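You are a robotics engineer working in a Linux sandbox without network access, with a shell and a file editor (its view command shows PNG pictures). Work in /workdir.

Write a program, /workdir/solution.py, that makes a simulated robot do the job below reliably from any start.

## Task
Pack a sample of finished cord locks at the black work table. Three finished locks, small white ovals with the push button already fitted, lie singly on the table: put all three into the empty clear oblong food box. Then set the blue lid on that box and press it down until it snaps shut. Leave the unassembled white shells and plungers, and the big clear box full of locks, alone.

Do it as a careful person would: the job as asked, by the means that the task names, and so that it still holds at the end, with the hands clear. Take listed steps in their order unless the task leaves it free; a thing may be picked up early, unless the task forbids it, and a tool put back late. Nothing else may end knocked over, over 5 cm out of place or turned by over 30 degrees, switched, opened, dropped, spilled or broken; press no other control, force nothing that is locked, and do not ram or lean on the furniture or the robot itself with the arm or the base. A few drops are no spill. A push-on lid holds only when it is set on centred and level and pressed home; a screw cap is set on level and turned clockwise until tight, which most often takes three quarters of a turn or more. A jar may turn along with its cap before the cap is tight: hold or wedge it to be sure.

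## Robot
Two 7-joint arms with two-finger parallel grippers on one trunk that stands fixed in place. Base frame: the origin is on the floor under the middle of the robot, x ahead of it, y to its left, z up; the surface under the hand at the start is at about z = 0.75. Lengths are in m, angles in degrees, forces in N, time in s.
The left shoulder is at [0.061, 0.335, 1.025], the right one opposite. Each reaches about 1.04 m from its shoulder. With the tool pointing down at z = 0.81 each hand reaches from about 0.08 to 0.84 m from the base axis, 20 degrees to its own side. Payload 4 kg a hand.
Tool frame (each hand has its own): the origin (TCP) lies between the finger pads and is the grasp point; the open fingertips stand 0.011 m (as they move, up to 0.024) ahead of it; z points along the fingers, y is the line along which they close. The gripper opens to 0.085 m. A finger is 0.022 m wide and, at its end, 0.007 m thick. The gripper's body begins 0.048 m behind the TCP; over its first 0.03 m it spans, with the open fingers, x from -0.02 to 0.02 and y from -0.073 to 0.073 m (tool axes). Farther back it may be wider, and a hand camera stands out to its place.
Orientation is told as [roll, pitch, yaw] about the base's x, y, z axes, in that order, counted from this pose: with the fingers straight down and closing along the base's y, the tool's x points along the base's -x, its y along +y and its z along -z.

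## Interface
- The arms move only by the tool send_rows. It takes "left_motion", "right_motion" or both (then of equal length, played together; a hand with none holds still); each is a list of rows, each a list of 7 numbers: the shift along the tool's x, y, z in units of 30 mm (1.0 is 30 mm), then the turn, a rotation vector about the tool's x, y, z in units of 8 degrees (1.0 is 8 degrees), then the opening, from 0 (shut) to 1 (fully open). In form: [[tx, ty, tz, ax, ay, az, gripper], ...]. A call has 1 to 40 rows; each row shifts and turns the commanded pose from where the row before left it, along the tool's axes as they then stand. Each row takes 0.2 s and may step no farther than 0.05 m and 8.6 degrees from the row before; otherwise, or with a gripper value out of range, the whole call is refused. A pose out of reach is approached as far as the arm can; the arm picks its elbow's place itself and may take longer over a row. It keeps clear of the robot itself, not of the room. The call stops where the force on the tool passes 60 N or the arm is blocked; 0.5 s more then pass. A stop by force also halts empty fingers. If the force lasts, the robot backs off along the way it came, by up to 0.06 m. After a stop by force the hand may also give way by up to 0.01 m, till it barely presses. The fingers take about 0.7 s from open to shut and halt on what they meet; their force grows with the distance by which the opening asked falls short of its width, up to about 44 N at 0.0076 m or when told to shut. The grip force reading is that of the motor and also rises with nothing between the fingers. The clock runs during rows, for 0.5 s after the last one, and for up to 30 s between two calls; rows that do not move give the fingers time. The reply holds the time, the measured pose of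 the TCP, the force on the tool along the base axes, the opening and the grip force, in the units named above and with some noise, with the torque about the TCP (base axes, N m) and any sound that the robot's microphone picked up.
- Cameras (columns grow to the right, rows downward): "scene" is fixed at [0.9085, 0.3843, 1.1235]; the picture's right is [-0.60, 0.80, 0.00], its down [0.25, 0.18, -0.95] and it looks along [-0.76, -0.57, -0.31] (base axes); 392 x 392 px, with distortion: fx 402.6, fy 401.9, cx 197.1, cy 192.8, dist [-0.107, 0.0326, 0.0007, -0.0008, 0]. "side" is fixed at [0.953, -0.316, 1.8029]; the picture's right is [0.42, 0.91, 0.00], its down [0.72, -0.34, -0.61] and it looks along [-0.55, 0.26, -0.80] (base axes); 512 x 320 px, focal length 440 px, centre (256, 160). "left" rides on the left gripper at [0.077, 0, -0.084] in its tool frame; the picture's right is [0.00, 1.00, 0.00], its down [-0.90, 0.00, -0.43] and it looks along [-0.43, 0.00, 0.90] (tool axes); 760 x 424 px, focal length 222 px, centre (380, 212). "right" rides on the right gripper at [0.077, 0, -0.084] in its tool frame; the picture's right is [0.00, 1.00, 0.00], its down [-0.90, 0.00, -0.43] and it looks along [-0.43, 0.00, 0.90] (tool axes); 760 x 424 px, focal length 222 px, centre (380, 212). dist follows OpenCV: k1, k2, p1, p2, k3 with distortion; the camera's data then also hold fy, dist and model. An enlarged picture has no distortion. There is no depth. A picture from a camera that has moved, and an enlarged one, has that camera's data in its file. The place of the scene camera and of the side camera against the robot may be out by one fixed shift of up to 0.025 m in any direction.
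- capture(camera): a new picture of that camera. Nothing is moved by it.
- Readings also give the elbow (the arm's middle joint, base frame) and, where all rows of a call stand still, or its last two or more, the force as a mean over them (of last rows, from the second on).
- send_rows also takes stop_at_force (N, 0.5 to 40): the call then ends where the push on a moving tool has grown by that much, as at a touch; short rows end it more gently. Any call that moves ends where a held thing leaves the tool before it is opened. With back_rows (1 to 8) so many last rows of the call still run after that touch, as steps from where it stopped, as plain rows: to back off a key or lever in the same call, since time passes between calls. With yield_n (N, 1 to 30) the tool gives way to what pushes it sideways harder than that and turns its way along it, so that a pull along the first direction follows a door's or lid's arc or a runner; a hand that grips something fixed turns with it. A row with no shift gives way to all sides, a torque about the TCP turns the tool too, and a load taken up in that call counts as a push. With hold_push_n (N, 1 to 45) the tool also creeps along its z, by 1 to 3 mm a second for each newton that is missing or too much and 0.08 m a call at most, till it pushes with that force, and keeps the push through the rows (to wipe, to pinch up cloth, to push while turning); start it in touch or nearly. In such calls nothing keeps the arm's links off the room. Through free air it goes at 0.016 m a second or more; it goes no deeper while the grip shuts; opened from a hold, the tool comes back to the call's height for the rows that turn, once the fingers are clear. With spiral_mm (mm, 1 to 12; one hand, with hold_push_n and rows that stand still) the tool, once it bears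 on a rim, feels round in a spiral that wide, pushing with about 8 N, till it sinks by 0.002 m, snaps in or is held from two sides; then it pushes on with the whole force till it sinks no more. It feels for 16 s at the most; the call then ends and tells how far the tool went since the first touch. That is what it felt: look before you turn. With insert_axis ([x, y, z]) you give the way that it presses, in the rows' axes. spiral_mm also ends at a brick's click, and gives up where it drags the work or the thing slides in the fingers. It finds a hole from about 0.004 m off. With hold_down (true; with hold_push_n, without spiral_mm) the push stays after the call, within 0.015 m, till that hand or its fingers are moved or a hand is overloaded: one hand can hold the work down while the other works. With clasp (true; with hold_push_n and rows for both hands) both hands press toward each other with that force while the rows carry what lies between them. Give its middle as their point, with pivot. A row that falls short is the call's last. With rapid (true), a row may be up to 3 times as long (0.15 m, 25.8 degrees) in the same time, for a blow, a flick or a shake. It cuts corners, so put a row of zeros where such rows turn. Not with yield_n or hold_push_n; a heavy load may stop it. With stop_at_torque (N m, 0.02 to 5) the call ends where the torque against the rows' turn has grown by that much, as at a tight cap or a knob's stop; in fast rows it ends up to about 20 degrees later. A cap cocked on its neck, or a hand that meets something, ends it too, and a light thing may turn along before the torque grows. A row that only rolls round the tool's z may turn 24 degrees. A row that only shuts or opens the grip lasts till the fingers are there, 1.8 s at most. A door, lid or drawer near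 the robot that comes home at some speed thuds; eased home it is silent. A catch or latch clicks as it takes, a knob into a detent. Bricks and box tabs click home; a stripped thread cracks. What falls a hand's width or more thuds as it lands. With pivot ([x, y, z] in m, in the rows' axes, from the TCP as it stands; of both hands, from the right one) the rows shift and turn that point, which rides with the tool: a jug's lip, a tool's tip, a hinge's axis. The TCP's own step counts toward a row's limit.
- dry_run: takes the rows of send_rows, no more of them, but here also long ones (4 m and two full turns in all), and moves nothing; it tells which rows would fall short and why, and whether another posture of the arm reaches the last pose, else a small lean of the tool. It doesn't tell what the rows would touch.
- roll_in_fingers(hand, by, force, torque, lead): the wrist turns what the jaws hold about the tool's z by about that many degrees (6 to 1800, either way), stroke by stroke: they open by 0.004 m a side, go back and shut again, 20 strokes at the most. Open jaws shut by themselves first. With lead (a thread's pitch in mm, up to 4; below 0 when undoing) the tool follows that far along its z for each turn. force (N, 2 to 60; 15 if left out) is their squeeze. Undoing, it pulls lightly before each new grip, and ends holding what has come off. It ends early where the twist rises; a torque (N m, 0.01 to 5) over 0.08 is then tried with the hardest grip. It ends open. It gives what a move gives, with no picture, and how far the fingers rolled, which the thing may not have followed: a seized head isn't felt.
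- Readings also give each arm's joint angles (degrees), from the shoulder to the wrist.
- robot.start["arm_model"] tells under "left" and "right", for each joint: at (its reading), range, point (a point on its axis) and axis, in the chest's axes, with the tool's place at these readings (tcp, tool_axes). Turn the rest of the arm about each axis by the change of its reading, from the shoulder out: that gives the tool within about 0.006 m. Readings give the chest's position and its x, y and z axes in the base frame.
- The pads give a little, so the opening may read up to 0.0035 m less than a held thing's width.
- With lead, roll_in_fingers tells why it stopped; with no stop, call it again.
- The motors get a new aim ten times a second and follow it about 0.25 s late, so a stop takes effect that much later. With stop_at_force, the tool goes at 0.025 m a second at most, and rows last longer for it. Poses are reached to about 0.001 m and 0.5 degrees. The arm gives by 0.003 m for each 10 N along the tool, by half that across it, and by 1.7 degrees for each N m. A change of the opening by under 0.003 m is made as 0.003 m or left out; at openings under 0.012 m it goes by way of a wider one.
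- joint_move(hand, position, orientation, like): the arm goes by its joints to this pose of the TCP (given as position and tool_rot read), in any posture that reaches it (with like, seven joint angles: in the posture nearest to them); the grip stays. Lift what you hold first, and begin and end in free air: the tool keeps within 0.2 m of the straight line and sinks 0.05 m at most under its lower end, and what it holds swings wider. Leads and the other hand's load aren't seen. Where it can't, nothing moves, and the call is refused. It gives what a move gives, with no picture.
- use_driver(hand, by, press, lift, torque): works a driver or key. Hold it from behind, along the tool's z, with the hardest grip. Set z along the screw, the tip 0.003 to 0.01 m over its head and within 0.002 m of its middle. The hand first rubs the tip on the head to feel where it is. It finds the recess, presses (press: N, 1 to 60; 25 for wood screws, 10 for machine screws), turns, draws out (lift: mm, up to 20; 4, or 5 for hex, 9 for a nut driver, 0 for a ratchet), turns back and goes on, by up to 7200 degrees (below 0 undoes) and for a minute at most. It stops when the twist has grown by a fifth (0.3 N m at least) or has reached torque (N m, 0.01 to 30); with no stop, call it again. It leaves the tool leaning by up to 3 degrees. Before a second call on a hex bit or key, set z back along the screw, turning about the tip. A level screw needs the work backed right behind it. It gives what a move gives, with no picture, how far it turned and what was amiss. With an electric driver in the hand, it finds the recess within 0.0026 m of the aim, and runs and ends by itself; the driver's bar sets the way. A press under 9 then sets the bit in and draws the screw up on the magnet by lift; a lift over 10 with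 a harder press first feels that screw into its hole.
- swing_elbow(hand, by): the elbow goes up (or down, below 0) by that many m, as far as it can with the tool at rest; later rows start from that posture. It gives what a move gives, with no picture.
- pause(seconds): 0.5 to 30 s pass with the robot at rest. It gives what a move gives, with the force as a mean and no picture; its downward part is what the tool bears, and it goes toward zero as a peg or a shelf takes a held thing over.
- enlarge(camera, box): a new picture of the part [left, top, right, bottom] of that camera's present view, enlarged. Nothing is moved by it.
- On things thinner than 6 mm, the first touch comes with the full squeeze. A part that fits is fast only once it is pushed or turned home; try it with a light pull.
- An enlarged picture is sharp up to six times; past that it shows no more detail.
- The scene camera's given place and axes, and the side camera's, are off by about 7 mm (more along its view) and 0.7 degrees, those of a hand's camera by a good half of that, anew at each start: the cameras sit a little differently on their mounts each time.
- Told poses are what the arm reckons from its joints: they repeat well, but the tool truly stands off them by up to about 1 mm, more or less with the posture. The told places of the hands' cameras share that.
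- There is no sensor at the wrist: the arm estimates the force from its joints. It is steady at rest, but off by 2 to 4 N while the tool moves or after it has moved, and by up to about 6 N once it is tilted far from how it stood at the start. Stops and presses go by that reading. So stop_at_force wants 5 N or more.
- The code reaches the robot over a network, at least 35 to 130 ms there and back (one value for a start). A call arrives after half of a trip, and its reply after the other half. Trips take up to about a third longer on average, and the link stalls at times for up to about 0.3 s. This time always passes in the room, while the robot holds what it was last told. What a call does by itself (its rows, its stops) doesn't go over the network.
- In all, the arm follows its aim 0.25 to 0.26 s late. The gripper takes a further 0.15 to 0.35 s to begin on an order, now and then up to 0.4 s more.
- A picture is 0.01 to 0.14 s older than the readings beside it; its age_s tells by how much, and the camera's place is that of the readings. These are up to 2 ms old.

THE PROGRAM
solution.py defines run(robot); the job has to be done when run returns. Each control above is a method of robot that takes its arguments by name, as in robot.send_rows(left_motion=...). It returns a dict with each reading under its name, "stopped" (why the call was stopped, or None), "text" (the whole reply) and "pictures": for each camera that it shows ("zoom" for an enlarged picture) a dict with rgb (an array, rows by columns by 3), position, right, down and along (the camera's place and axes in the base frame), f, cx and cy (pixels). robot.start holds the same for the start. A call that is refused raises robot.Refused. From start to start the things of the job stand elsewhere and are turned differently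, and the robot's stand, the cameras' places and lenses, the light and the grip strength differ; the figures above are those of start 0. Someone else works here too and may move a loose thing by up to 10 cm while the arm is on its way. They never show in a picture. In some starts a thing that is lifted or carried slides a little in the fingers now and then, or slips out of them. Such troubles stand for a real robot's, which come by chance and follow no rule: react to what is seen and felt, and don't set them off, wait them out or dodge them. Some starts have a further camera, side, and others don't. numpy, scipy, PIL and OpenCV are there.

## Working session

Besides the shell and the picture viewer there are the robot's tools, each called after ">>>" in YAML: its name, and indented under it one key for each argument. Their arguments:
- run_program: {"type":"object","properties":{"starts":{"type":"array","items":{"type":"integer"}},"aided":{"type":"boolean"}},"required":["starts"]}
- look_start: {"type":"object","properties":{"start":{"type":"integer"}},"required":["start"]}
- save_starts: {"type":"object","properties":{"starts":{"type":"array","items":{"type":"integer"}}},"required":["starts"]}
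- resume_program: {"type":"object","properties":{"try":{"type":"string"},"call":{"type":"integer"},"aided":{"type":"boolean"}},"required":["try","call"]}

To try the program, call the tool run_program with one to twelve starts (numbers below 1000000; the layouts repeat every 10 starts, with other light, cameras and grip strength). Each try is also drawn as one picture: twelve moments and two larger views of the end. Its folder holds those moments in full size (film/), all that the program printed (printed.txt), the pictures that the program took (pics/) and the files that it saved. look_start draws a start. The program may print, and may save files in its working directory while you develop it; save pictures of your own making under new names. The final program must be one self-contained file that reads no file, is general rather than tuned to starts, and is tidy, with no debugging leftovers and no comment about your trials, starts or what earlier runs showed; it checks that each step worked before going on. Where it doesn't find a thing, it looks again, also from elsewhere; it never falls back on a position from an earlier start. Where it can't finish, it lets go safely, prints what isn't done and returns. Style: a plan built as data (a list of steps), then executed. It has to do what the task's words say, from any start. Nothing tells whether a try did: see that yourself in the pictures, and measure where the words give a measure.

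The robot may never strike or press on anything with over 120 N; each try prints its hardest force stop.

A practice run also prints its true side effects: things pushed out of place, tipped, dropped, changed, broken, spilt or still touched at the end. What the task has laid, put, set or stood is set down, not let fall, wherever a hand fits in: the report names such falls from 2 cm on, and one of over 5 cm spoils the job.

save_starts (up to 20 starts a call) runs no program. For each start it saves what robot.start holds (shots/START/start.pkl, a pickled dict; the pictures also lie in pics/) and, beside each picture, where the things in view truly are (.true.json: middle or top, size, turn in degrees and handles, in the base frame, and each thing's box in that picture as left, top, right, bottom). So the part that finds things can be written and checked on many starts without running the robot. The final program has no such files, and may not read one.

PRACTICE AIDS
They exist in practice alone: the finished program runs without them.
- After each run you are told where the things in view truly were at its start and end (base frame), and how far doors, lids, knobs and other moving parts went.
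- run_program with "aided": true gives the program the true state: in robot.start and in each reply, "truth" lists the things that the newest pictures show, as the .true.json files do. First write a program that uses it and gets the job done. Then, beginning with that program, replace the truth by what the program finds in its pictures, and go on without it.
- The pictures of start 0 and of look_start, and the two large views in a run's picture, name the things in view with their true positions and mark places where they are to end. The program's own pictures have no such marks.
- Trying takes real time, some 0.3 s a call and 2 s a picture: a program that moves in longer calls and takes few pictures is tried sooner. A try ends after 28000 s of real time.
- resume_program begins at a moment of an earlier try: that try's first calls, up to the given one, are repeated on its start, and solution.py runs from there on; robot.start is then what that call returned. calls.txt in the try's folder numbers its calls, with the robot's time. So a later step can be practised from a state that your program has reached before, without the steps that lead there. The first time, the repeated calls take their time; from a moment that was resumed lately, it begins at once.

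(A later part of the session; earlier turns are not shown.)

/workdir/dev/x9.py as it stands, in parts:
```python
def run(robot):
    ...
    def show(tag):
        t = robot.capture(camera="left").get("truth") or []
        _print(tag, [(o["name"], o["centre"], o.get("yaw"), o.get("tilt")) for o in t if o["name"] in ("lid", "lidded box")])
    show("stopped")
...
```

```bash
cd /workdir && grep -n "Step\|Setback\|DROPPED\|   lid \|grip \|heard\|see_lid" runs/070_start63/trace.txt | cut -c1-215 | sed 's/lidded b/box/' | tail -62; echo; grep -n "Step\|Setback\|DROPPED\|   lid \|grip 0.000\|heard" runs/070_start69/trace.txt | cut -c1-190 | sed 's/lidded b/box/' | tail -36
```

```text
1:Step: find the food box.
26:Step: set the lid on the box.
41:   lid [0.51   0.1695 0.7558] yaw -90.0 roll -0.4 pitch -3.5 [('box', [0.541, -0.047, 0.78], -95.0, 0), ('lid', [0.51, 0.171, 0.763], 90.0, 3)]
46:   see_lid 1 rel [-0.0003  0.0004 -0.0108] yaw 0.3 roll 0.4 pitch 0.5 world [0.5101 0.1694 0.756 ] yaw -89.8 roll -0.2 pitch -3.1 guess [0.51   0.1695 0.7558] yaw -90.0 roll -0.4 pitch -3.5 [('lid', [0.51, 0.171,
50:   grip 0.000 -> 0.0119 44.3 [2.6, -2.1, 3.8]
56:   see_lid 1 rel [0.0004 0.0007 0.0003] yaw 0.3 roll 0.5 pitch 0.4 world [ 0.5597 -0.014   0.8395] yaw -94.8 roll 0.6 pitch 0.5 guess [ 0.559  -0.0135  0.8392] yaw -95.1 roll 0.1 pitch 0.1 [('lid', [0.559, -0.013
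58:  DROPPED lid
60:  Setback: it slipped out of the fingers.
62:   grip 0.012 -> 0.0119 0.1 [0.6, 1.0, -2.1]
67:   lid [ 0.546  -0.04    0.8114] yaw -94.2 roll -7.4 pitch -7.0 [('box', [0.541, -0.047, 0.78], -95.0, 0), ('lid', [0.547, -0.038, 0.82], 86.0, 10)]
71:   lid [ 0.5461 -0.0399  0.8117] yaw -94.1 roll -6.9 pitch -7.5 [('box', [0.541, -0.047, 0.78], -95.0, 0), ('lid', [0.547, -0.038, 0.82], 86.0, 10)]
76:   see_lid 1 rel [-0.0006 -0.0001 -0.0118] yaw -0.1 roll 0.0 pitch 0.3 world [ 0.546  -0.039   0.8117] yaw -94.0 roll -6.8 pitch -7.3 guess [ 0.5461 -0.0399  0.8117] yaw -94.1 roll -6.9 pitch -7.5 [('lid', [0.547
80:   grip 0.000 -> 0.0 33.2 [-1.5, 0.5, -0.1]
82:   grip 0.026 -> 0.0261 0.0 [-1.6, 0.5, 0.0]
86:   grip 0.000 -> 0.0 35.2 [-0.8, -0.6, -0.9]
88:   grip 0.026 -> 0.0261 0.0 [-0.8, -0.6, -1.0]
92:   grip 0.000 -> 0.0 35.1 [-0.6, 0.7, -0.8]
94:   grip 0.026 -> 0.0261 0.0 [-0.6, 0.7, -0.8]
95:  Setback: the fingers missed the lid's ridge.
97:   grip 0.038 -> 0.038 0.2 [-0.6, 0.7, -0.8]
102:   lid [ 0.5415 -0.0397  0.8096] yaw -94.8 roll -0.7 pitch -7.2 [('box', [0.541, -0.047, 0.78], -95.0, 0), ('lid', [0.542, -0.037, 0.818], 85.0, 7)]
106:   lid [ 0.5415 -0.0399  0.8096] yaw -94.8 roll -0.6 pitch -6.9 [('box', [0.541, -0.047, 0.78], -95.0, 0), ('lid', [0.542, -0.037, 0.818], 85.0, 7)]
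111:   see_lid -1 rel [-0.0002  0.0003 -0.0115] yaw 0.1 roll -0.0 pitch -0.4 world [ 0.5418 -0.0391  0.8099] yaw -94.7 roll -0.7 pitch -7.4 guess [ 0.5415 -0.0399  0.8096] yaw -94.8 roll -0.6 pitch -6.9 [('lid', [0.
115:   grip 0.000 -> 0.0 35.9 [0.6, -0.8, 1.6]
117:   grip 0.026 -> 0.0261 0.1 [-1.3, 0.0, 0.2]
121:   grip 0.000 -> 0.0 35.3 [-1.3, -0.4, -0.4]
123:   grip 0.026 -> 0.0261 0.0 [-1.3, -0.1, -0.5]
127:   grip 0.000 -> 0.0 35.2 [-1.7, -0.4, -0.9]
129:   grip 0.026 -> 0.0261 0.1 [-2.0, -0.5, -0.8]
130:  Setback: the fingers missed the lid's ridge.
132:   grip 0.038 -> 0.038 0.1 [-1.8, -0.5, -0.7]
137:   lid [ 0.5493 -0.0426  0.8108] yaw -87.8 roll -15.6 pitch -5.3 [('box', [0.525, -0.048, 0.78], -93.0, 0), ('lid', [0.551, -0.04, 0.819], 93.0, 16)]
141:   lid [ 0.5495 -0.0426  0.8107] yaw -87.9 roll -15.7 pitch -5.2 [('box', [0.525, -0.048, 0.78], -93.0, 0), ('lid', [0.551, -0.04, 0.819], 93.0, 16)]
146:   see_lid 1 rel [-0.0004 -0.0009 -0.0116] yaw -0.3 roll -0.0 pitch -0.2 world [ 0.5494 -0.0421  0.8107] yaw -88.1 roll -15.7 pitch -5.3 guess [ 0.5495 -0.0426  0.8107] yaw -87.9 roll -15.7 pitch -5.2 [('lid', [
150:   grip 0.000 -> 0.0119 43.7 [-0.3, -0.6, -0.1]
161:   see_lid 1 rel [-0.0011 -0.0003 -0.0012] yaw 0.2 roll -1.3 pitch 0.4 world [ 0.5408 -0.0137  0.8379] yaw -92.3 roll -1.4 pitch 0.3 guess [ 0.5411 -0.0147  0.839 ] yaw -92.5 roll -0.1 pitch -0.1 [('lid', [0.541
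163:  DROPPED lid
165:  Setback: it slipped out of the fingers.
167:   grip 0.012 -> 0.0119 0.1 [-1.2, -0.7, 0.4]
171:   lid [ 0.5268 -0.054   0.8103] yaw -92.7 roll -6.4 pitch 5.4 [('box', [0.525, -0.048, 0.78], -93.0, 0), ('lid', [0.528, -0.053, 0.819], 87.0, 9)]
175:   lid [ 0.5266 -0.0539  0.8104] yaw -92.8 roll -6.2 pitch 5.6 [('box', [0.525, -0.048, 0.78], -93.0, 0), ('lid', [0.528, -0.053, 0.819], 87.0, 9)]
180:   see_lid 1 rel [-0.001  -0.0002 -0.0125] yaw 0.2 roll -0.4 pitch -0.2 world [ 0.5264 -0.0531  0.8099] yaw -92.7 roll -6.5 pitch 5.4 guess [ 0.5266 -0.0539  0.8104] yaw -92.8 roll -6.2 pitch 5.6 [('lid', [0.528
184:   grip 0.000 -> 0.0116 44.3 [-0.6, -0.6, 0.9]
190:   see_lid 1 rel [-0.0002  0.0013  0.0041] yaw 0.1 roll 5.1 pitch -4.6 world [ 0.542  -0.0142  0.8417] yaw -92.4 roll 4.7 pitch -5.0 guess [ 0.5407 -0.0144  0.8376] yaw -92.5 roll -0.4 pitch -0.4 [('lid', [0.541
194:  Setback: it slipped out of the fingers.
196:   grip 0.012 -> 0.0119 0.0 [0.2, -0.7, -0.5]
201:   lid [ 0.5099 -0.0536  0.8064] yaw -95.6 roll 0.1 pitch 4.5 [('box', [0.511, -0.048, 0.78], -96.0, 0), ('lid', [0.51, -0.053, 0.815], 84.0, 4)]
205:   lid [ 0.51   -0.0536  0.8059] yaw -95.6 roll 0.2 pitch 4.3 [('box', [0.511, -0.048, 0.78], -96.0, 0), ('lid', [0.51, -0.053, 0.815], 84.0, 4)]
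210:   see_lid -1 rel [-0.0018  0.0001 -0.0117] yaw -0.3 roll -0.1 pitch 0.2 world [ 0.5101 -0.053   0.8065] yaw -95.6 roll -0.0 pitch 4.4 guess [ 0.51   -0.0536  0.8059] yaw -95.6 roll 0.2 pitch 4.3 [('lid', [0.51,
214:   grip 0.000 -> 0.0119 43.6 [-1.1, -0.4, 3.7]
246:   see_lid -1 rel [ 0.0004 -0.0005  0.0004] yaw 0.3 roll -0.4 pitch -0.4 world [ 0.4973 -0.0128  0.8392] yaw -95.1 roll -0.4 pitch -0.6 guess [ 0.4978 -0.0124  0.8388] yaw -95.4 roll -0.0 pitch -0.2 [('lid', [0.
251:   grip 0.026 -> 0.0255 0.0 [0.3, -2.1, -1.7]
256:   lid [ 0.517  -0.0421  0.8023] yaw -95.6 roll 0.2 pitch -0.0 [('box', [0.517, -0.041, 0.78], -96.0, 0), ('lid', [0.517, -0.041, 0.811], 84.0, 0)]
257:Step: press the lid shut.
261:    t286.7 r n12 [0.518, -0.0411, 0.8372] [0.4, 0.0, -95.6] F [-6.5, -5.0, 30.2] w 0.0 {'hold_push_n': 30}  ['heard: snap'] J [21, 45, -19, 83, 17, 55, 39] 
266:   lid [ 0.5178 -0.0414  0.8011] yaw -95.6 roll 0.1 pitch -0.0 [('box', [0.518, -0.04, 0.78], -96.0, 0), ('lid', [0.518, -0.04, 0.809], 84.0, 0)]
267:Step: see that the box is still in its place.
271:   lid [ 0.5177 -0.0415  0.8013] yaw -95.6 roll -0.1 pitch 0.1 [('box', [0.518, -0.04, 0.78], -96.0, 0), ('lid', [0.518, -0.04, 0.809], 84.0, 0)]
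276:   see_lid -1 rel [-0.0009  0.     -0.0114] yaw -0.2 roll -0.3 pitch 0.1 world [ 0.5178 -0.0408  0.8014] yaw -95.6 roll -0.1 pitch 0.0 guess [ 0.5177 -0.0415  0.8013] yaw -95.6 roll -0.1 pitch 0.1 [('lid', [0.51
280:   grip 0.000 -> 0.0119 44.1 [-1.8, 0.5, 0.3]
283:   grip 0.026 -> 0.0255 0.0 [-2.1, -0.5, -0.5]
288:   lid [ 0.541  -0.048   0.8006] yaw -95.1 roll -0.3 pitch -0.1 [('box', [0.541, -0.047, 0.78], -95.0, 0), ('lid', [0.541, -0.047, 0.809], 85.0, 0)]

1:Step: find the food box.
26:Step: set the lid on the box.
41:   lid [0.4606 0.2192 0.7555] yaw -90.0 roll -0.2 pitch -3.6 [('box', [0.334, 0.009, 0.78], 25.0, 0), ('lid', [0.46, 0.221, 0.763], 90.0, 3)]
50:   grip 0.000 -> 0.012 37.7 [-2.8, -0.1, 5.8]
60:  DROPPED lid
62:  Setback: it slipped out of the fingers.
69:   lid [0.33   0.0027 0.8103] yaw -154.8 roll -6.2 pitch 5.7 [('box', [0.334, 0.009, 0.78], 25.0, 0), ('lid', [0.329, 0.003, 0.818], 25.0, 9)]
73:   lid [0.3298 0.0028 0.8106] yaw -154.8 roll -6.4 pitch 5.6 [('box', [0.334, 0.009, 0.78], 25.0, 0), ('lid', [0.329, 0.003, 0.818], 25.0, 9)]
82:   grip 0.000 -> 0.0 27.3 [-1.6, -1.8, 2.8]
88:   grip 0.000 -> 0.0 30.5 [-0.8, -1.6, -0.1]
94:   grip 0.000 -> 0.0 30.5 [-0.7, -1.0, 1.6]
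97:  Setback: the fingers missed the lid's ridge.
104:   lid [0.3273 0.0053 0.8066] yaw -155.6 roll -0.3 pitch 4.7 [('box', [0.333, 0.01, 0.78], 25.0, 0), ('lid', [0.326, 0.006, 0.815], 25.0, 5)]
108:   lid [0.3272 0.0054 0.8069] yaw -155.6 roll -0.0 pitch 4.7 [('box', [0.333, 0.01, 0.78], 25.0, 0), ('lid', [0.326, 0.006, 0.815], 25.0, 5)]
117:   grip 0.000 -> 0.012 37.6 [-1.2, 0.2, 1.9]
125:  DROPPED lid
127:  Setback: it slipped out of the fingers.
133:   lid [0.3393 0.0144 0.8124] yaw -157.4 roll 6.9 pitch -7.6 [('box', [0.334, 0.009, 0.78], 24.0, 0), ('lid', [0.339, 0.017, 0.82], 22.0, 10)]
137:   lid [0.3395 0.0145 0.8124] yaw -157.4 roll 6.8 pitch -7.7 [('box', [0.334, 0.009, 0.78], 24.0, 0), ('lid', [0.339, 0.017, 0.82], 22.0, 10)]
146:   grip 0.000 -> 0.0 30.4 [0.4, 1.1, -1.3]
152:   grip 0.000 -> 0.0 31.1 [1.1, 0.3, -1.6]
158:   grip 0.000 -> 0.0 30.8 [0.1, 1.6, -1.5]
161:  Setback: the fingers missed the lid's ridge.
168:   lid [0.3407 0.0108 0.8104] yaw -156.7 roll 0.4 pitch -7.5 [('box', [0.334, 0.009, 0.78], 24.0, 0), ('lid', [0.341, 0.012, 0.818], 23.0, 7)]
172:   lid [0.3408 0.0109 0.8106] yaw -156.8 roll 0.1 pitch -7.5 [('box', [0.334, 0.009, 0.78], 24.0, 0), ('lid', [0.341, 0.012, 0.818], 23.0, 7)]
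181:   grip 0.000 -> 0.012 37.9 [-0.9, -0.4, 2.0]
197:   lid [0.3392 0.0162 0.8028] yaw -155.6 roll 0.4 pitch 0.1 [('box', [0.338, 0.017, 0.78], 24.0, 0), ('lid', [0.338, 0.017, 0.811], 25.0, 0)]
198:Step: press the lid shut.
202:    t212.8 l n12 [0.3391, 0.0155, 0.837] [-0.4, -0.4, 24.3] F [-2.2, 4.3, 29.0] w 0.0 {'hold_push_n': 30}  ['heard: snap'] J [10, 49, -64, 108, 53, 59, 59] 
207:   lid [0.3393 0.0155 0.8013] yaw -155.6 roll 0.3 pitch 0.1 [('box', [0.338, 0.017, 0.78], 24.0, 0), ('lid', [0.338, 0.017, 0.809], 25.0, 0)]
208:Step: see that the box is still in its place.
```

```bash
cd /workdir && cat build.sh && ./build.sh final && awk 'length>100' dev/sol.py | wc -l && diff dev/sol.py solution.py && wc -l solution.py && python3 -c "import ast;ast.parse(open('solution.py').read())"
```

```text
#!/bin/bash
cd /workdir
if [ "$1" = final ]; then cp dev/sol.py solution.py; else cat dev/sol.py dev/trace.py "$@" > solution.py; fi
mkdir -p /tmp/chk && cd /tmp/chk && cp /workdir/solution.py . && python3 -c "import solution" && echo built
built
0
1208 solution.py
```

```bash
cd /workdir && sed -n 1,420p dev/sol.py
```

```text
"""Pack three finished cord locks into the food box, set the lid on and press it shut.

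Everything is found with the hand cameras. Each hand first works out how its camera really
sits, from several views of the box's rim. Lengths are in m and angles in degrees, except
where a name or a comment says mm.
"""
from contextlib import suppress
from functools import partial
from itertools import product
from typing import Callable, NamedTuple

import cv2
import numpy as np
from scipy.optimize import least_squares
from scipy.spatial.transform import Rotation

MM = 0.001
UP = np.array([0.0, 0.0, 1.0])
DOWN = np.diag([-1.0, 1.0, -1.0])   # tool axes with the fingers down, at yaw 0

# The robot
ROUGH_TABLE = 0.75
SHOULDER = np.array([0.061, 0.335])
REACH = 0.72                        # level distance of the wrist from the shoulder
EASY_REACH = 0.45
EASY_JOINTS = [-45, -2, -25, 108, 0, 74, 155]       # of a parked arm
FULL_OPENING = 0.085
FINGERTIP = 0.0246                  # ahead of the TCP, fingers nearly shut
WRIST = 0.31                        # behind the TCP
TOUCH = 6.0                         # N
FINGER = [(0.011, 0.02, 0.024), (0.015, 0.045, -0.015), (0.015, 0.059, -0.033)]     # its outline
GRIPPER = np.array([(i * x, j * y, z) for i in (1, -1) for j in (1, -1) for x, y, z in FINGER])

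# The things. The box's frame lies in the middle of its rim. The lid's lies in the middle of
# its skirt's lower edge, with x toward the tab that hangs lowest. A lock's x is its button's way.
LOCKS = 3
BOX_HEIGHT = 0.061
BOX_DEPTH = 0.057
LOCK_MIDDLE = 0.004                 # over what it lies on
LID_SEAT = 0.0085                   # how far the skirt of a seated lid reaches below the rim
LID_RECESS = 0.0134                 # height of the floor of the lid's top
LID_RIDGE = 0.0428                  # from the lid's middle to the ridge along its long side
HOVER = 0.028                       # how high over the rim the lid is carried
SLOTS = [(-0.019, -0.0145), (0.019, 0.0145), (0.019, -0.0145), (-0.019, 0.0145)]

# Camera places (x, y, yaw) from which the left hand searches; mirrored for the right one.
LOOKOUTS = [(0.35, 0.12, 20), (0.52, 0.10, 110), (0.36, 0.36, 50), (0.30, 0.02, 120),
            (0.50, 0.30, 190)]

# The hand's (yaw, height, roll) for the views of the box that calibrate its camera, and spares.
SURVEY = [(190, 0.25, 0), (100, 0.2, 22), (100, 0.2, -22), (20, 0.25, 0), (55, 0.22, -20),
          (145, 0.22, 20)]

# The lid fits with half a millimetre to spare, so it is hooked on and drags the light box
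# into line: first by its far side, then by its tab end. Each stage gives its rows, then the
# leading corner's overhang along and across and its depth (mm), then the lid's roll and pitch.
HOOK = [(0, 5, 5, -8, 8, 3.5), (5, 5, 5, 7, 8, 3.5), (6, 5, -3, 7, 8, 3.5),
        (4, 5, -4, 5.5, 4, 2.9), (8, 5, -6, 5.5, 0, 2.9), (1, 5, -5.6, 6, 0, 3.5),
        (7, -4.5, -5.6, 6, 0, 3.5), (8, -6.5, -5.6, 4.5, 0, 0), (1, -6.5, -5.6, 5.5, 0, 0)]


class Setback(Exception):
    """Something did not go as expected; the step may be tried again."""


def expect(condition, otherwise):
    if not condition:
        raise Setback(otherwise)


# ---------------------------------------------------------------- geometry

def turn(x=0.0, y=0.0, z=0.0):
    return Rotation.from_rotvec([x, y, z], degrees=True).as_matrix()


def turn_vector(axes):
    return Rotation.from_matrix(axes).as_rotvec(degrees=True)


def wrap(angle, period=360.0):
    return (angle + period / 2) % period - period / 2


def yaw_of(axes):
    return np.degrees(np.arctan2(axes[1, 0] - axes[0, 1], axes[0, 0] + axes[1, 1]))


def apart(a, b):
    """Distance as seen from above."""
    return np.linalg.norm(np.subtract(a[:2], b[:2]))


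def among(place, others):
    return any(apart(place, other) < 0.01 for other in others)


def crossing(eyes, marks):
    """The point nearest to the lines from the eyes through the marks."""
    ways = [(mark - eye) / np.linalg.norm(mark - eye) for eye, mark in zip(eyes, marks)]
    across = [np.eye(3) - np.outer(way, way) for way in ways]
    return np.linalg.lstsq(sum(across), sum(a @ eye for a, eye in zip(across, eyes)))[0]


class Pose(NamedTuple):
    place: np.ndarray
    axes: np.ndarray = np.eye(3)

    @property
    def yaw(self):
        return yaw_of(self.axes)

    @property
    def tilt(self):
        return np.degrees(np.arccos(min(1.0, abs(self.axes[2, 2]))))

    def carry(self, points):
        return np.asarray(points) @ self.axes.T + self.place

    def local(self, points):
        return (np.asarray(points) - self.place) @ self.axes

    def __matmul__(self, other):
        return Pose(self.carry(other.place), self.axes @ other.axes)

    def inverse(self):
        return Pose(-self.place @ self.axes, self.axes.T)

    def moved(self, x=0.0, y=0.0, z=0.0):
        """Shifted along its own axes."""
        return Pose(self.carry([x, y, z]), self.axes)

    def turned(self, x=0.0, y=0.0, z=0.0):
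        """Turned about its own axes."""
        return Pose(self.place, self.axes @ turn(x, y, z))

    def nudged(self, by):
        """Shifted by three numbers in mm and turned by three more."""
        return self.moved(*(MM * by[:3])).turned(*by[3:])

    def at_height(self, z):
        return Pose(np.array([*self.place[:2], z]), self.axes)

    def facing(self, yaw):
        """Itself or its half turn, whichever points nearer to that yaw."""
        return self if abs(wrap(self.yaw - yaw)) <= 90 else self.turned(z=180)

    def near(self, other, distance, angle):
        return (np.linalg.norm(self.place - other.place) < distance
                and np.linalg.norm(turn_vector(self.axes.T @ other.axes)) < angle)


ORIGIN = Pose(np.zeros(3))


def pointing_down(place, yaw):
    return Pose(np.array(place, float), turn(z=yaw) @ DOWN)


# ---------------------------------------------------------------- pictures

def camera_of(picture):
    axes = np.array([picture[key] for key in ("right", "down", "along")]).T
    return Pose(np.array(picture["position"]), Rotation.from_matrix(axes).as_matrix())


def sample(image, pixels):
    return cv2.remap(image, pixels.astype(np.float32), None, cv2.INTER_LINEAR,
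                     borderMode=cv2.BORDER_REPLICATE)


def brightness(rgb):
    return np.log(rgb.mean(-1) + 15)


def blueness(rgb):
    return (rgb[..., 2] - 0.8 * rgb[..., 0]) / 100


def is_blue(rgb):
    red, green, blue = np.moveaxis(rgb, -1, 0)
    return (blue > 1.35 * red + 12) & (blue > 1.15 * green) & (green > 1.08 * red)


class View:
    """A hand camera's picture; mount is the camera's true pose against the told one."""

    def __init__(self, picture, mount, finger_gap):
        self.rgb = picture["rgb"].astype(np.float32)
        self.told = camera_of(picture)
        self.camera = self.told @ mount
        self.f = picture["f"]
        self.centre = np.array([picture["cx"], picture["cy"]]) - 0.5
        self.size = np.array(self.rgb.shape[1::-1])
        self.finger_gap = finger_gap

    def pixels(self, points, camera=None):
        local = (camera or self.camera).local(points)
        return self.f * local[..., :2] / np.maximum(local[..., 2:], MM) + self.centre

    def shows(self, pixels):
        """Which pixels lie in the picture and clear of the hand's own fingers."""
        u, v = np.moveaxis((pixels - self.centre) / self.f, -1, 0)
        clear = v < 0.06 + 0.6 * np.abs(np.abs(u) - (self.finger_gap / 2 + 0.004) / 0.12)
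        return clear & np.all((pixels > 1) & (pixels < self.size - 2), axis=-1)


class Chart:
    """Part of a view, redrawn from straight above and true to scale at one height."""

    def __init__(self, view, middle, half, cell):
        self.cell = cell
        xs, ys = np.meshgrid(*(np.arange(-h, h, cell) for h in np.broadcast_to(half, 2)))
        self.points = np.dstack([xs, ys, 0 * xs]) + middle
        pixels = view.pixels(self.points)
        height = view.camera.place[2] - middle[2]
        shrink = view.f * cell / height
        self.rgb = sample(cv2.GaussianBlur(view.rgb, (0, 0), max(0.1, 0.4 * shrink)), pixels)
        steep = np.linalg.norm(self.points - view.camera.place, axis=-1) < 2 * height
        self.shown = view.shows(pixels) & steep


def disk(size):
    return cv2.getStructuringElement(cv2.MORPH_ELLIPSE, (int(size) | 1,) * 2)


def likeness(image, pattern, mask):
    """Their normalised correlation under the mask, with the pattern centred on each pixel."""
    weight = (mask / mask.sum()).astype(np.float32)
    kernel = weight * (pattern - np.sum(weight * pattern))
    spread = np.abs(cv2.filter2D(image ** 2, -1, weight) - cv2.filter2D(image, -1, weight) ** 2)
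    return cv2.filter2D(image, -1, kernel) / np.sqrt((spread + 1) * np.sum(kernel * pattern))


def peaks(score, least, spacing, most):
    """The highest cells of a score map that lie apart, as (score, row, column)."""
    score, found = score.copy(), []
    while len(found) < most:
        _, best, _, (column, row) = cv2.minMaxLoc(score)
        if best < least:
            break
        found.append((best, row, column))
        cv2.circle(score, (column, row), int(spacing), -1.0, -1)
    return found


# ---------------------------------------------------------------- fitting outlines

class Oblong:
    """A body with rounded corners, as rings of (length, width, corner radius, height) in mm.

    shade turns a picture into values that fall by more than `faint` across the body's edge;
    cover tells by its colour where something else hides the body.
    """

    def __init__(self, rings, shade, faint, plain_ends, cover=None):
        self.shade, self.faint, self.cover = shade, faint, cover
        self.length, self.width, self.radius = MM * np.array(rings[0][:3])
        spots = [(t, s, 90 * s) for s in (1, -1) for t in np.linspace(-0.95, 0.95, 30)]
        spots += [(np.sign(180 - (a + 90) % 360), np.sign(180 - a), a)
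                  for a in np.arange(4.5, 360, 9)]
        if plain_ends:
            spots += [(s, t, 90 - 90 * s) for s in (1, -1) for t in np.linspace(-0.9, 0.9, 16)]
        x, y, angle = np.array(spots).T
        self.normals = np.c_[np.cos(np.radians(angle)), np.sin(np.radians(angle)), 0 * x]
        self.rings = MM * np.array([
            np.c_[x * (length / 2 - r), y * (width / 2 - r), z + 0 * x] + r * self.normals
            for length, width, r, z in rings])

    def silhouette(self, eye):
        rays = self.rings - eye
        spread = np.sum(rays * self.normals, axis=-1) / np.abs(rays[..., 2])
        return self.rings[spread.argmax(0), np.arange(len(self.normals))]

    def outward(self, pose, points):
        """The level way to the points from the oblong that joins the corners' centres."""
        local = pose.local(points) * [1, 1, 0]
        core = [self.length / 2 - self.radius, self.width / 2 - self.radius, 0]
        return (local - np.clip(local, np.negative(core), core)) @ pose.axes.T

    def gap(self, pose, points):
        """How far points lie outside the body, as seen from above."""
        return np.linalg.norm(self.outward(pose, points), axis=-1) - self.radius


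BOX = Oblong([(162, 90, 26, -1.3), (143, 71, 17, -58)], brightness, 0.03,
             plain_ends=True, cover=is_blue)
LID = Oblong([(170, 98, 30, 0.5), (170, 98, 30, 14), (167, 95, 28.5, 16.3)], blueness, 0.1,
             plain_ends=False)


class Edges(NamedTuple):
    """Where points of an outline were seen: their pixels times gauge should come to level (mm)."""
    view: View
    points: np.ndarray
    gauge: np.ndarray
    level: np.ndarray
    sought: int

    def misses(self, pose, camera=None):
        pixels = self.view.pixels(pose.carry(self.points), camera)
        return np.sum(self.gauge * pixels, axis=1) - self.level

    def agreement(self, pose, camera=None, fewest=45):
        """The share of the points in view that lie where they should; too few count for less."""
        return np.sum(np.abs(self.misses(pose, camera)) < 0.8) / max(self.sought, fewest)


def trace(shape, view, pose, reach):
    """Find the outermost edge within reach (mm) of each point of the expected outline."""
    points = shape.silhouette(pose.local(view.camera.place))
    here, outside, beside = (view.pixels(pose.carry(points + MM * step))
                             for step in (0, shape.normals, np.cross(UP, shape.normals)))
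    tangent = beside - here
    normal = tangent[:, ::-1] * [1, -1] / (np.linalg.norm(tangent, axis=1, keepdims=True) + 1e-9)
    normal *= np.sign(np.sum(normal * (outside - here), axis=1, keepdims=True))
    scale = view.f * MM / np.maximum(view.camera.local(pose.carry(points))[:, 2:], 0.05)

    step = max(reach / 24, 0.12)
    step_pixels = step * np.median(scale)
    offsets = np.arange(-32, 33) * step
    lines = here[:, None] + offsets[:, None] * (normal * scale)[:, None]
    image = cv2.GaussianBlur(shape.shade(view.rgb), (0, 0), 0.7 * max(1, step_pixels))
    profile = np.mean([sample(image, lines + t * tangent[:, None])
                       for t in np.linspace(-1.2, 1.2, 5)], axis=0)
    span = int(np.clip(round(1 / step_pixels), 1, 6))
    fall = np.roll(profile, span, 1) - np.roll(profile, -span, 1)
    edge = (fall > np.roll(fall, 1, 1)) & (fall >= np.roll(fall, -1, 1))
    edge &= (np.abs(offsets) <= reach) & view.shows(lines)
    edge &= fall > np.clip(0.4 * np.max(fall * edge, axis=1, keepdims=True),
                           shape.faint, 3 * shape.faint)

    sought = view.shows(here)
    if shape.cover:
        sought &= ~shape.cover(sample(view.rgb, here[None])[0])
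    rows = np.flatnonzero(edge.any(1) & sought)
    at = len(offsets) - 1 - edge[rows, ::-1].argmax(1)
    before, top, after = (fall[rows, at + d] for d in (-1, 0, 1))
    offset = offsets[at] + step * 0.5 * (before - after) / (before - 2 * top + after)
    gauge = (normal / scale)[rows]
    level = np.sum(gauge * here[rows], axis=1) + offset
    return Edges(view, points[rows], gauge, level, sought.sum())


def settle(misses, slack, start, tolerance):
    """Robust least squares; slack tells how far each unknown is expected to stray from zero."""
    slack = np.asarray(slack, float)

    def cost(values):
        miss = misses(values) / tolerance
        return np.r_[0.3 * np.sign(miss) * np.sqrt(np.log1p(miss ** 2)), values / slack]

    return least_squares(cost, start, x_scale=slack, max_nfev=25, ftol=1e-4).x


def fit(shape, views, guess, slack, reaches, pivot=ORIGIN, fewest=45):
    """The pose near guess that suits the views best, and the share of its outline that agrees."""
    def pose(change):
        return (guess @ pivot).nudged(change) @ pivot.inverse()

    best = np.zeros(6)
    for reach in reaches:
        traces = [trace(shape, view, pose(best), reach) for view in views]
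        best = settle(lambda change: np.concatenate([t.misses(pose(change)) for t in traces]),
                      slack, best, max(reach / 5, 0.3))
    return pose(best), min(t.agreement(pose(best), fewest=fewest) for t in traces)


def fit_mount(traces, box):
    """The camera's mount and the box's pose that explain several views of the box at once."""
    def misses(change):
        pose, mount = box.nudged(change[:6]), ORIGIN.nudged(change[6:])
        return np.concatenate([t.misses(pose, t.view.told @ mount) for t in traces])

    box_slack, mount_slack = (30, 30, 15, 1e-3, 1e-3, 10), (5, 5, 7, 0.6, 0.6, 0.6)
    change = np.zeros(12)
    for tolerance in (5, 1, 0.3):
        change = settle(misses, box_slack + mount_slack, change, tolerance)
    pose, mount = box.nudged(change[:6]), ORIGIN.nudged(change[6:])
    return mount, pose, min(t.agreement(pose, t.view.told @ mount) for t in traces)


# ---------------------------------------------------------------- spotting things

def guess_boxes(view, middle, half):
    """Poses within `half` of middle at which something like the box's rim shows."""
    chart = Chart(view, middle, np.add(half, 0.1), 2 * MM)
    shade = cv2.GaussianBlur(brightness(chart.rgb), (0, 0), 0.7)
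    slope = np.dstack([cv2.Scharr(shade, -1, 1, 0), cv2.Scharr(shade, -1, 0, 1)]) / 32
    slope /= np.linalg.norm(slope, axis=-1, keepdims=True) + 0.025
    hidden = is_blue(chart.rgb) | ~chart.shown
    slope[cv2.dilate(hidden.astype(np.uint8), np.ones((5, 5))) > 0] = 0
    yaws, scores = np.arange(0, 180, 3), []
    for yaw in yaws:
        rim, normals = ((a @ turn(z=yaw).T)[:, :2] for a in (BOX.rings[0], BOX.normals))
        columns, rows = np.rint(rim / chart.cell + 47).astype(int).T
        kernel = np.zeros((95, 95, 2), np.float32)
        np.add.at(kernel, (rows, columns), -normals / len(rim))
        scores.append(sum(cv2.filter2D(slope[..., i], -1, kernel[..., i],
                                       borderType=cv2.BORDER_CONSTANT) for i in (0, 1)))
    scores = np.array(scores)
    return [Pose(chart.points[row, column], turn(z=yaws[scores[:, row, column].argmax()]))
            for _, row, column in peaks(scores.max(0), 0.25, 25, 3)]


def fit_box(view, guesses, height_slack, least, fewest):
    """The best fit from these guesses, or None unless more than `least` of its outline agrees."""
    best = None
    for guess in guesses:
        slack = (15, 15, height_slack, 1e-3, 1e-3, 8)
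        pose, agreement = fit(BOX, [view], guess, slack, (6, 4, 2, 1.5), fewest=fewest)
        if agreement > least:
            best, least = pose, agreement
        if agreement > 0.95:
            break
    return best


def spot_box(view, middle, half, height_slack):
    """The box's pose, or None; its rim may seem some height_slack (mm) higher or lower."""
```

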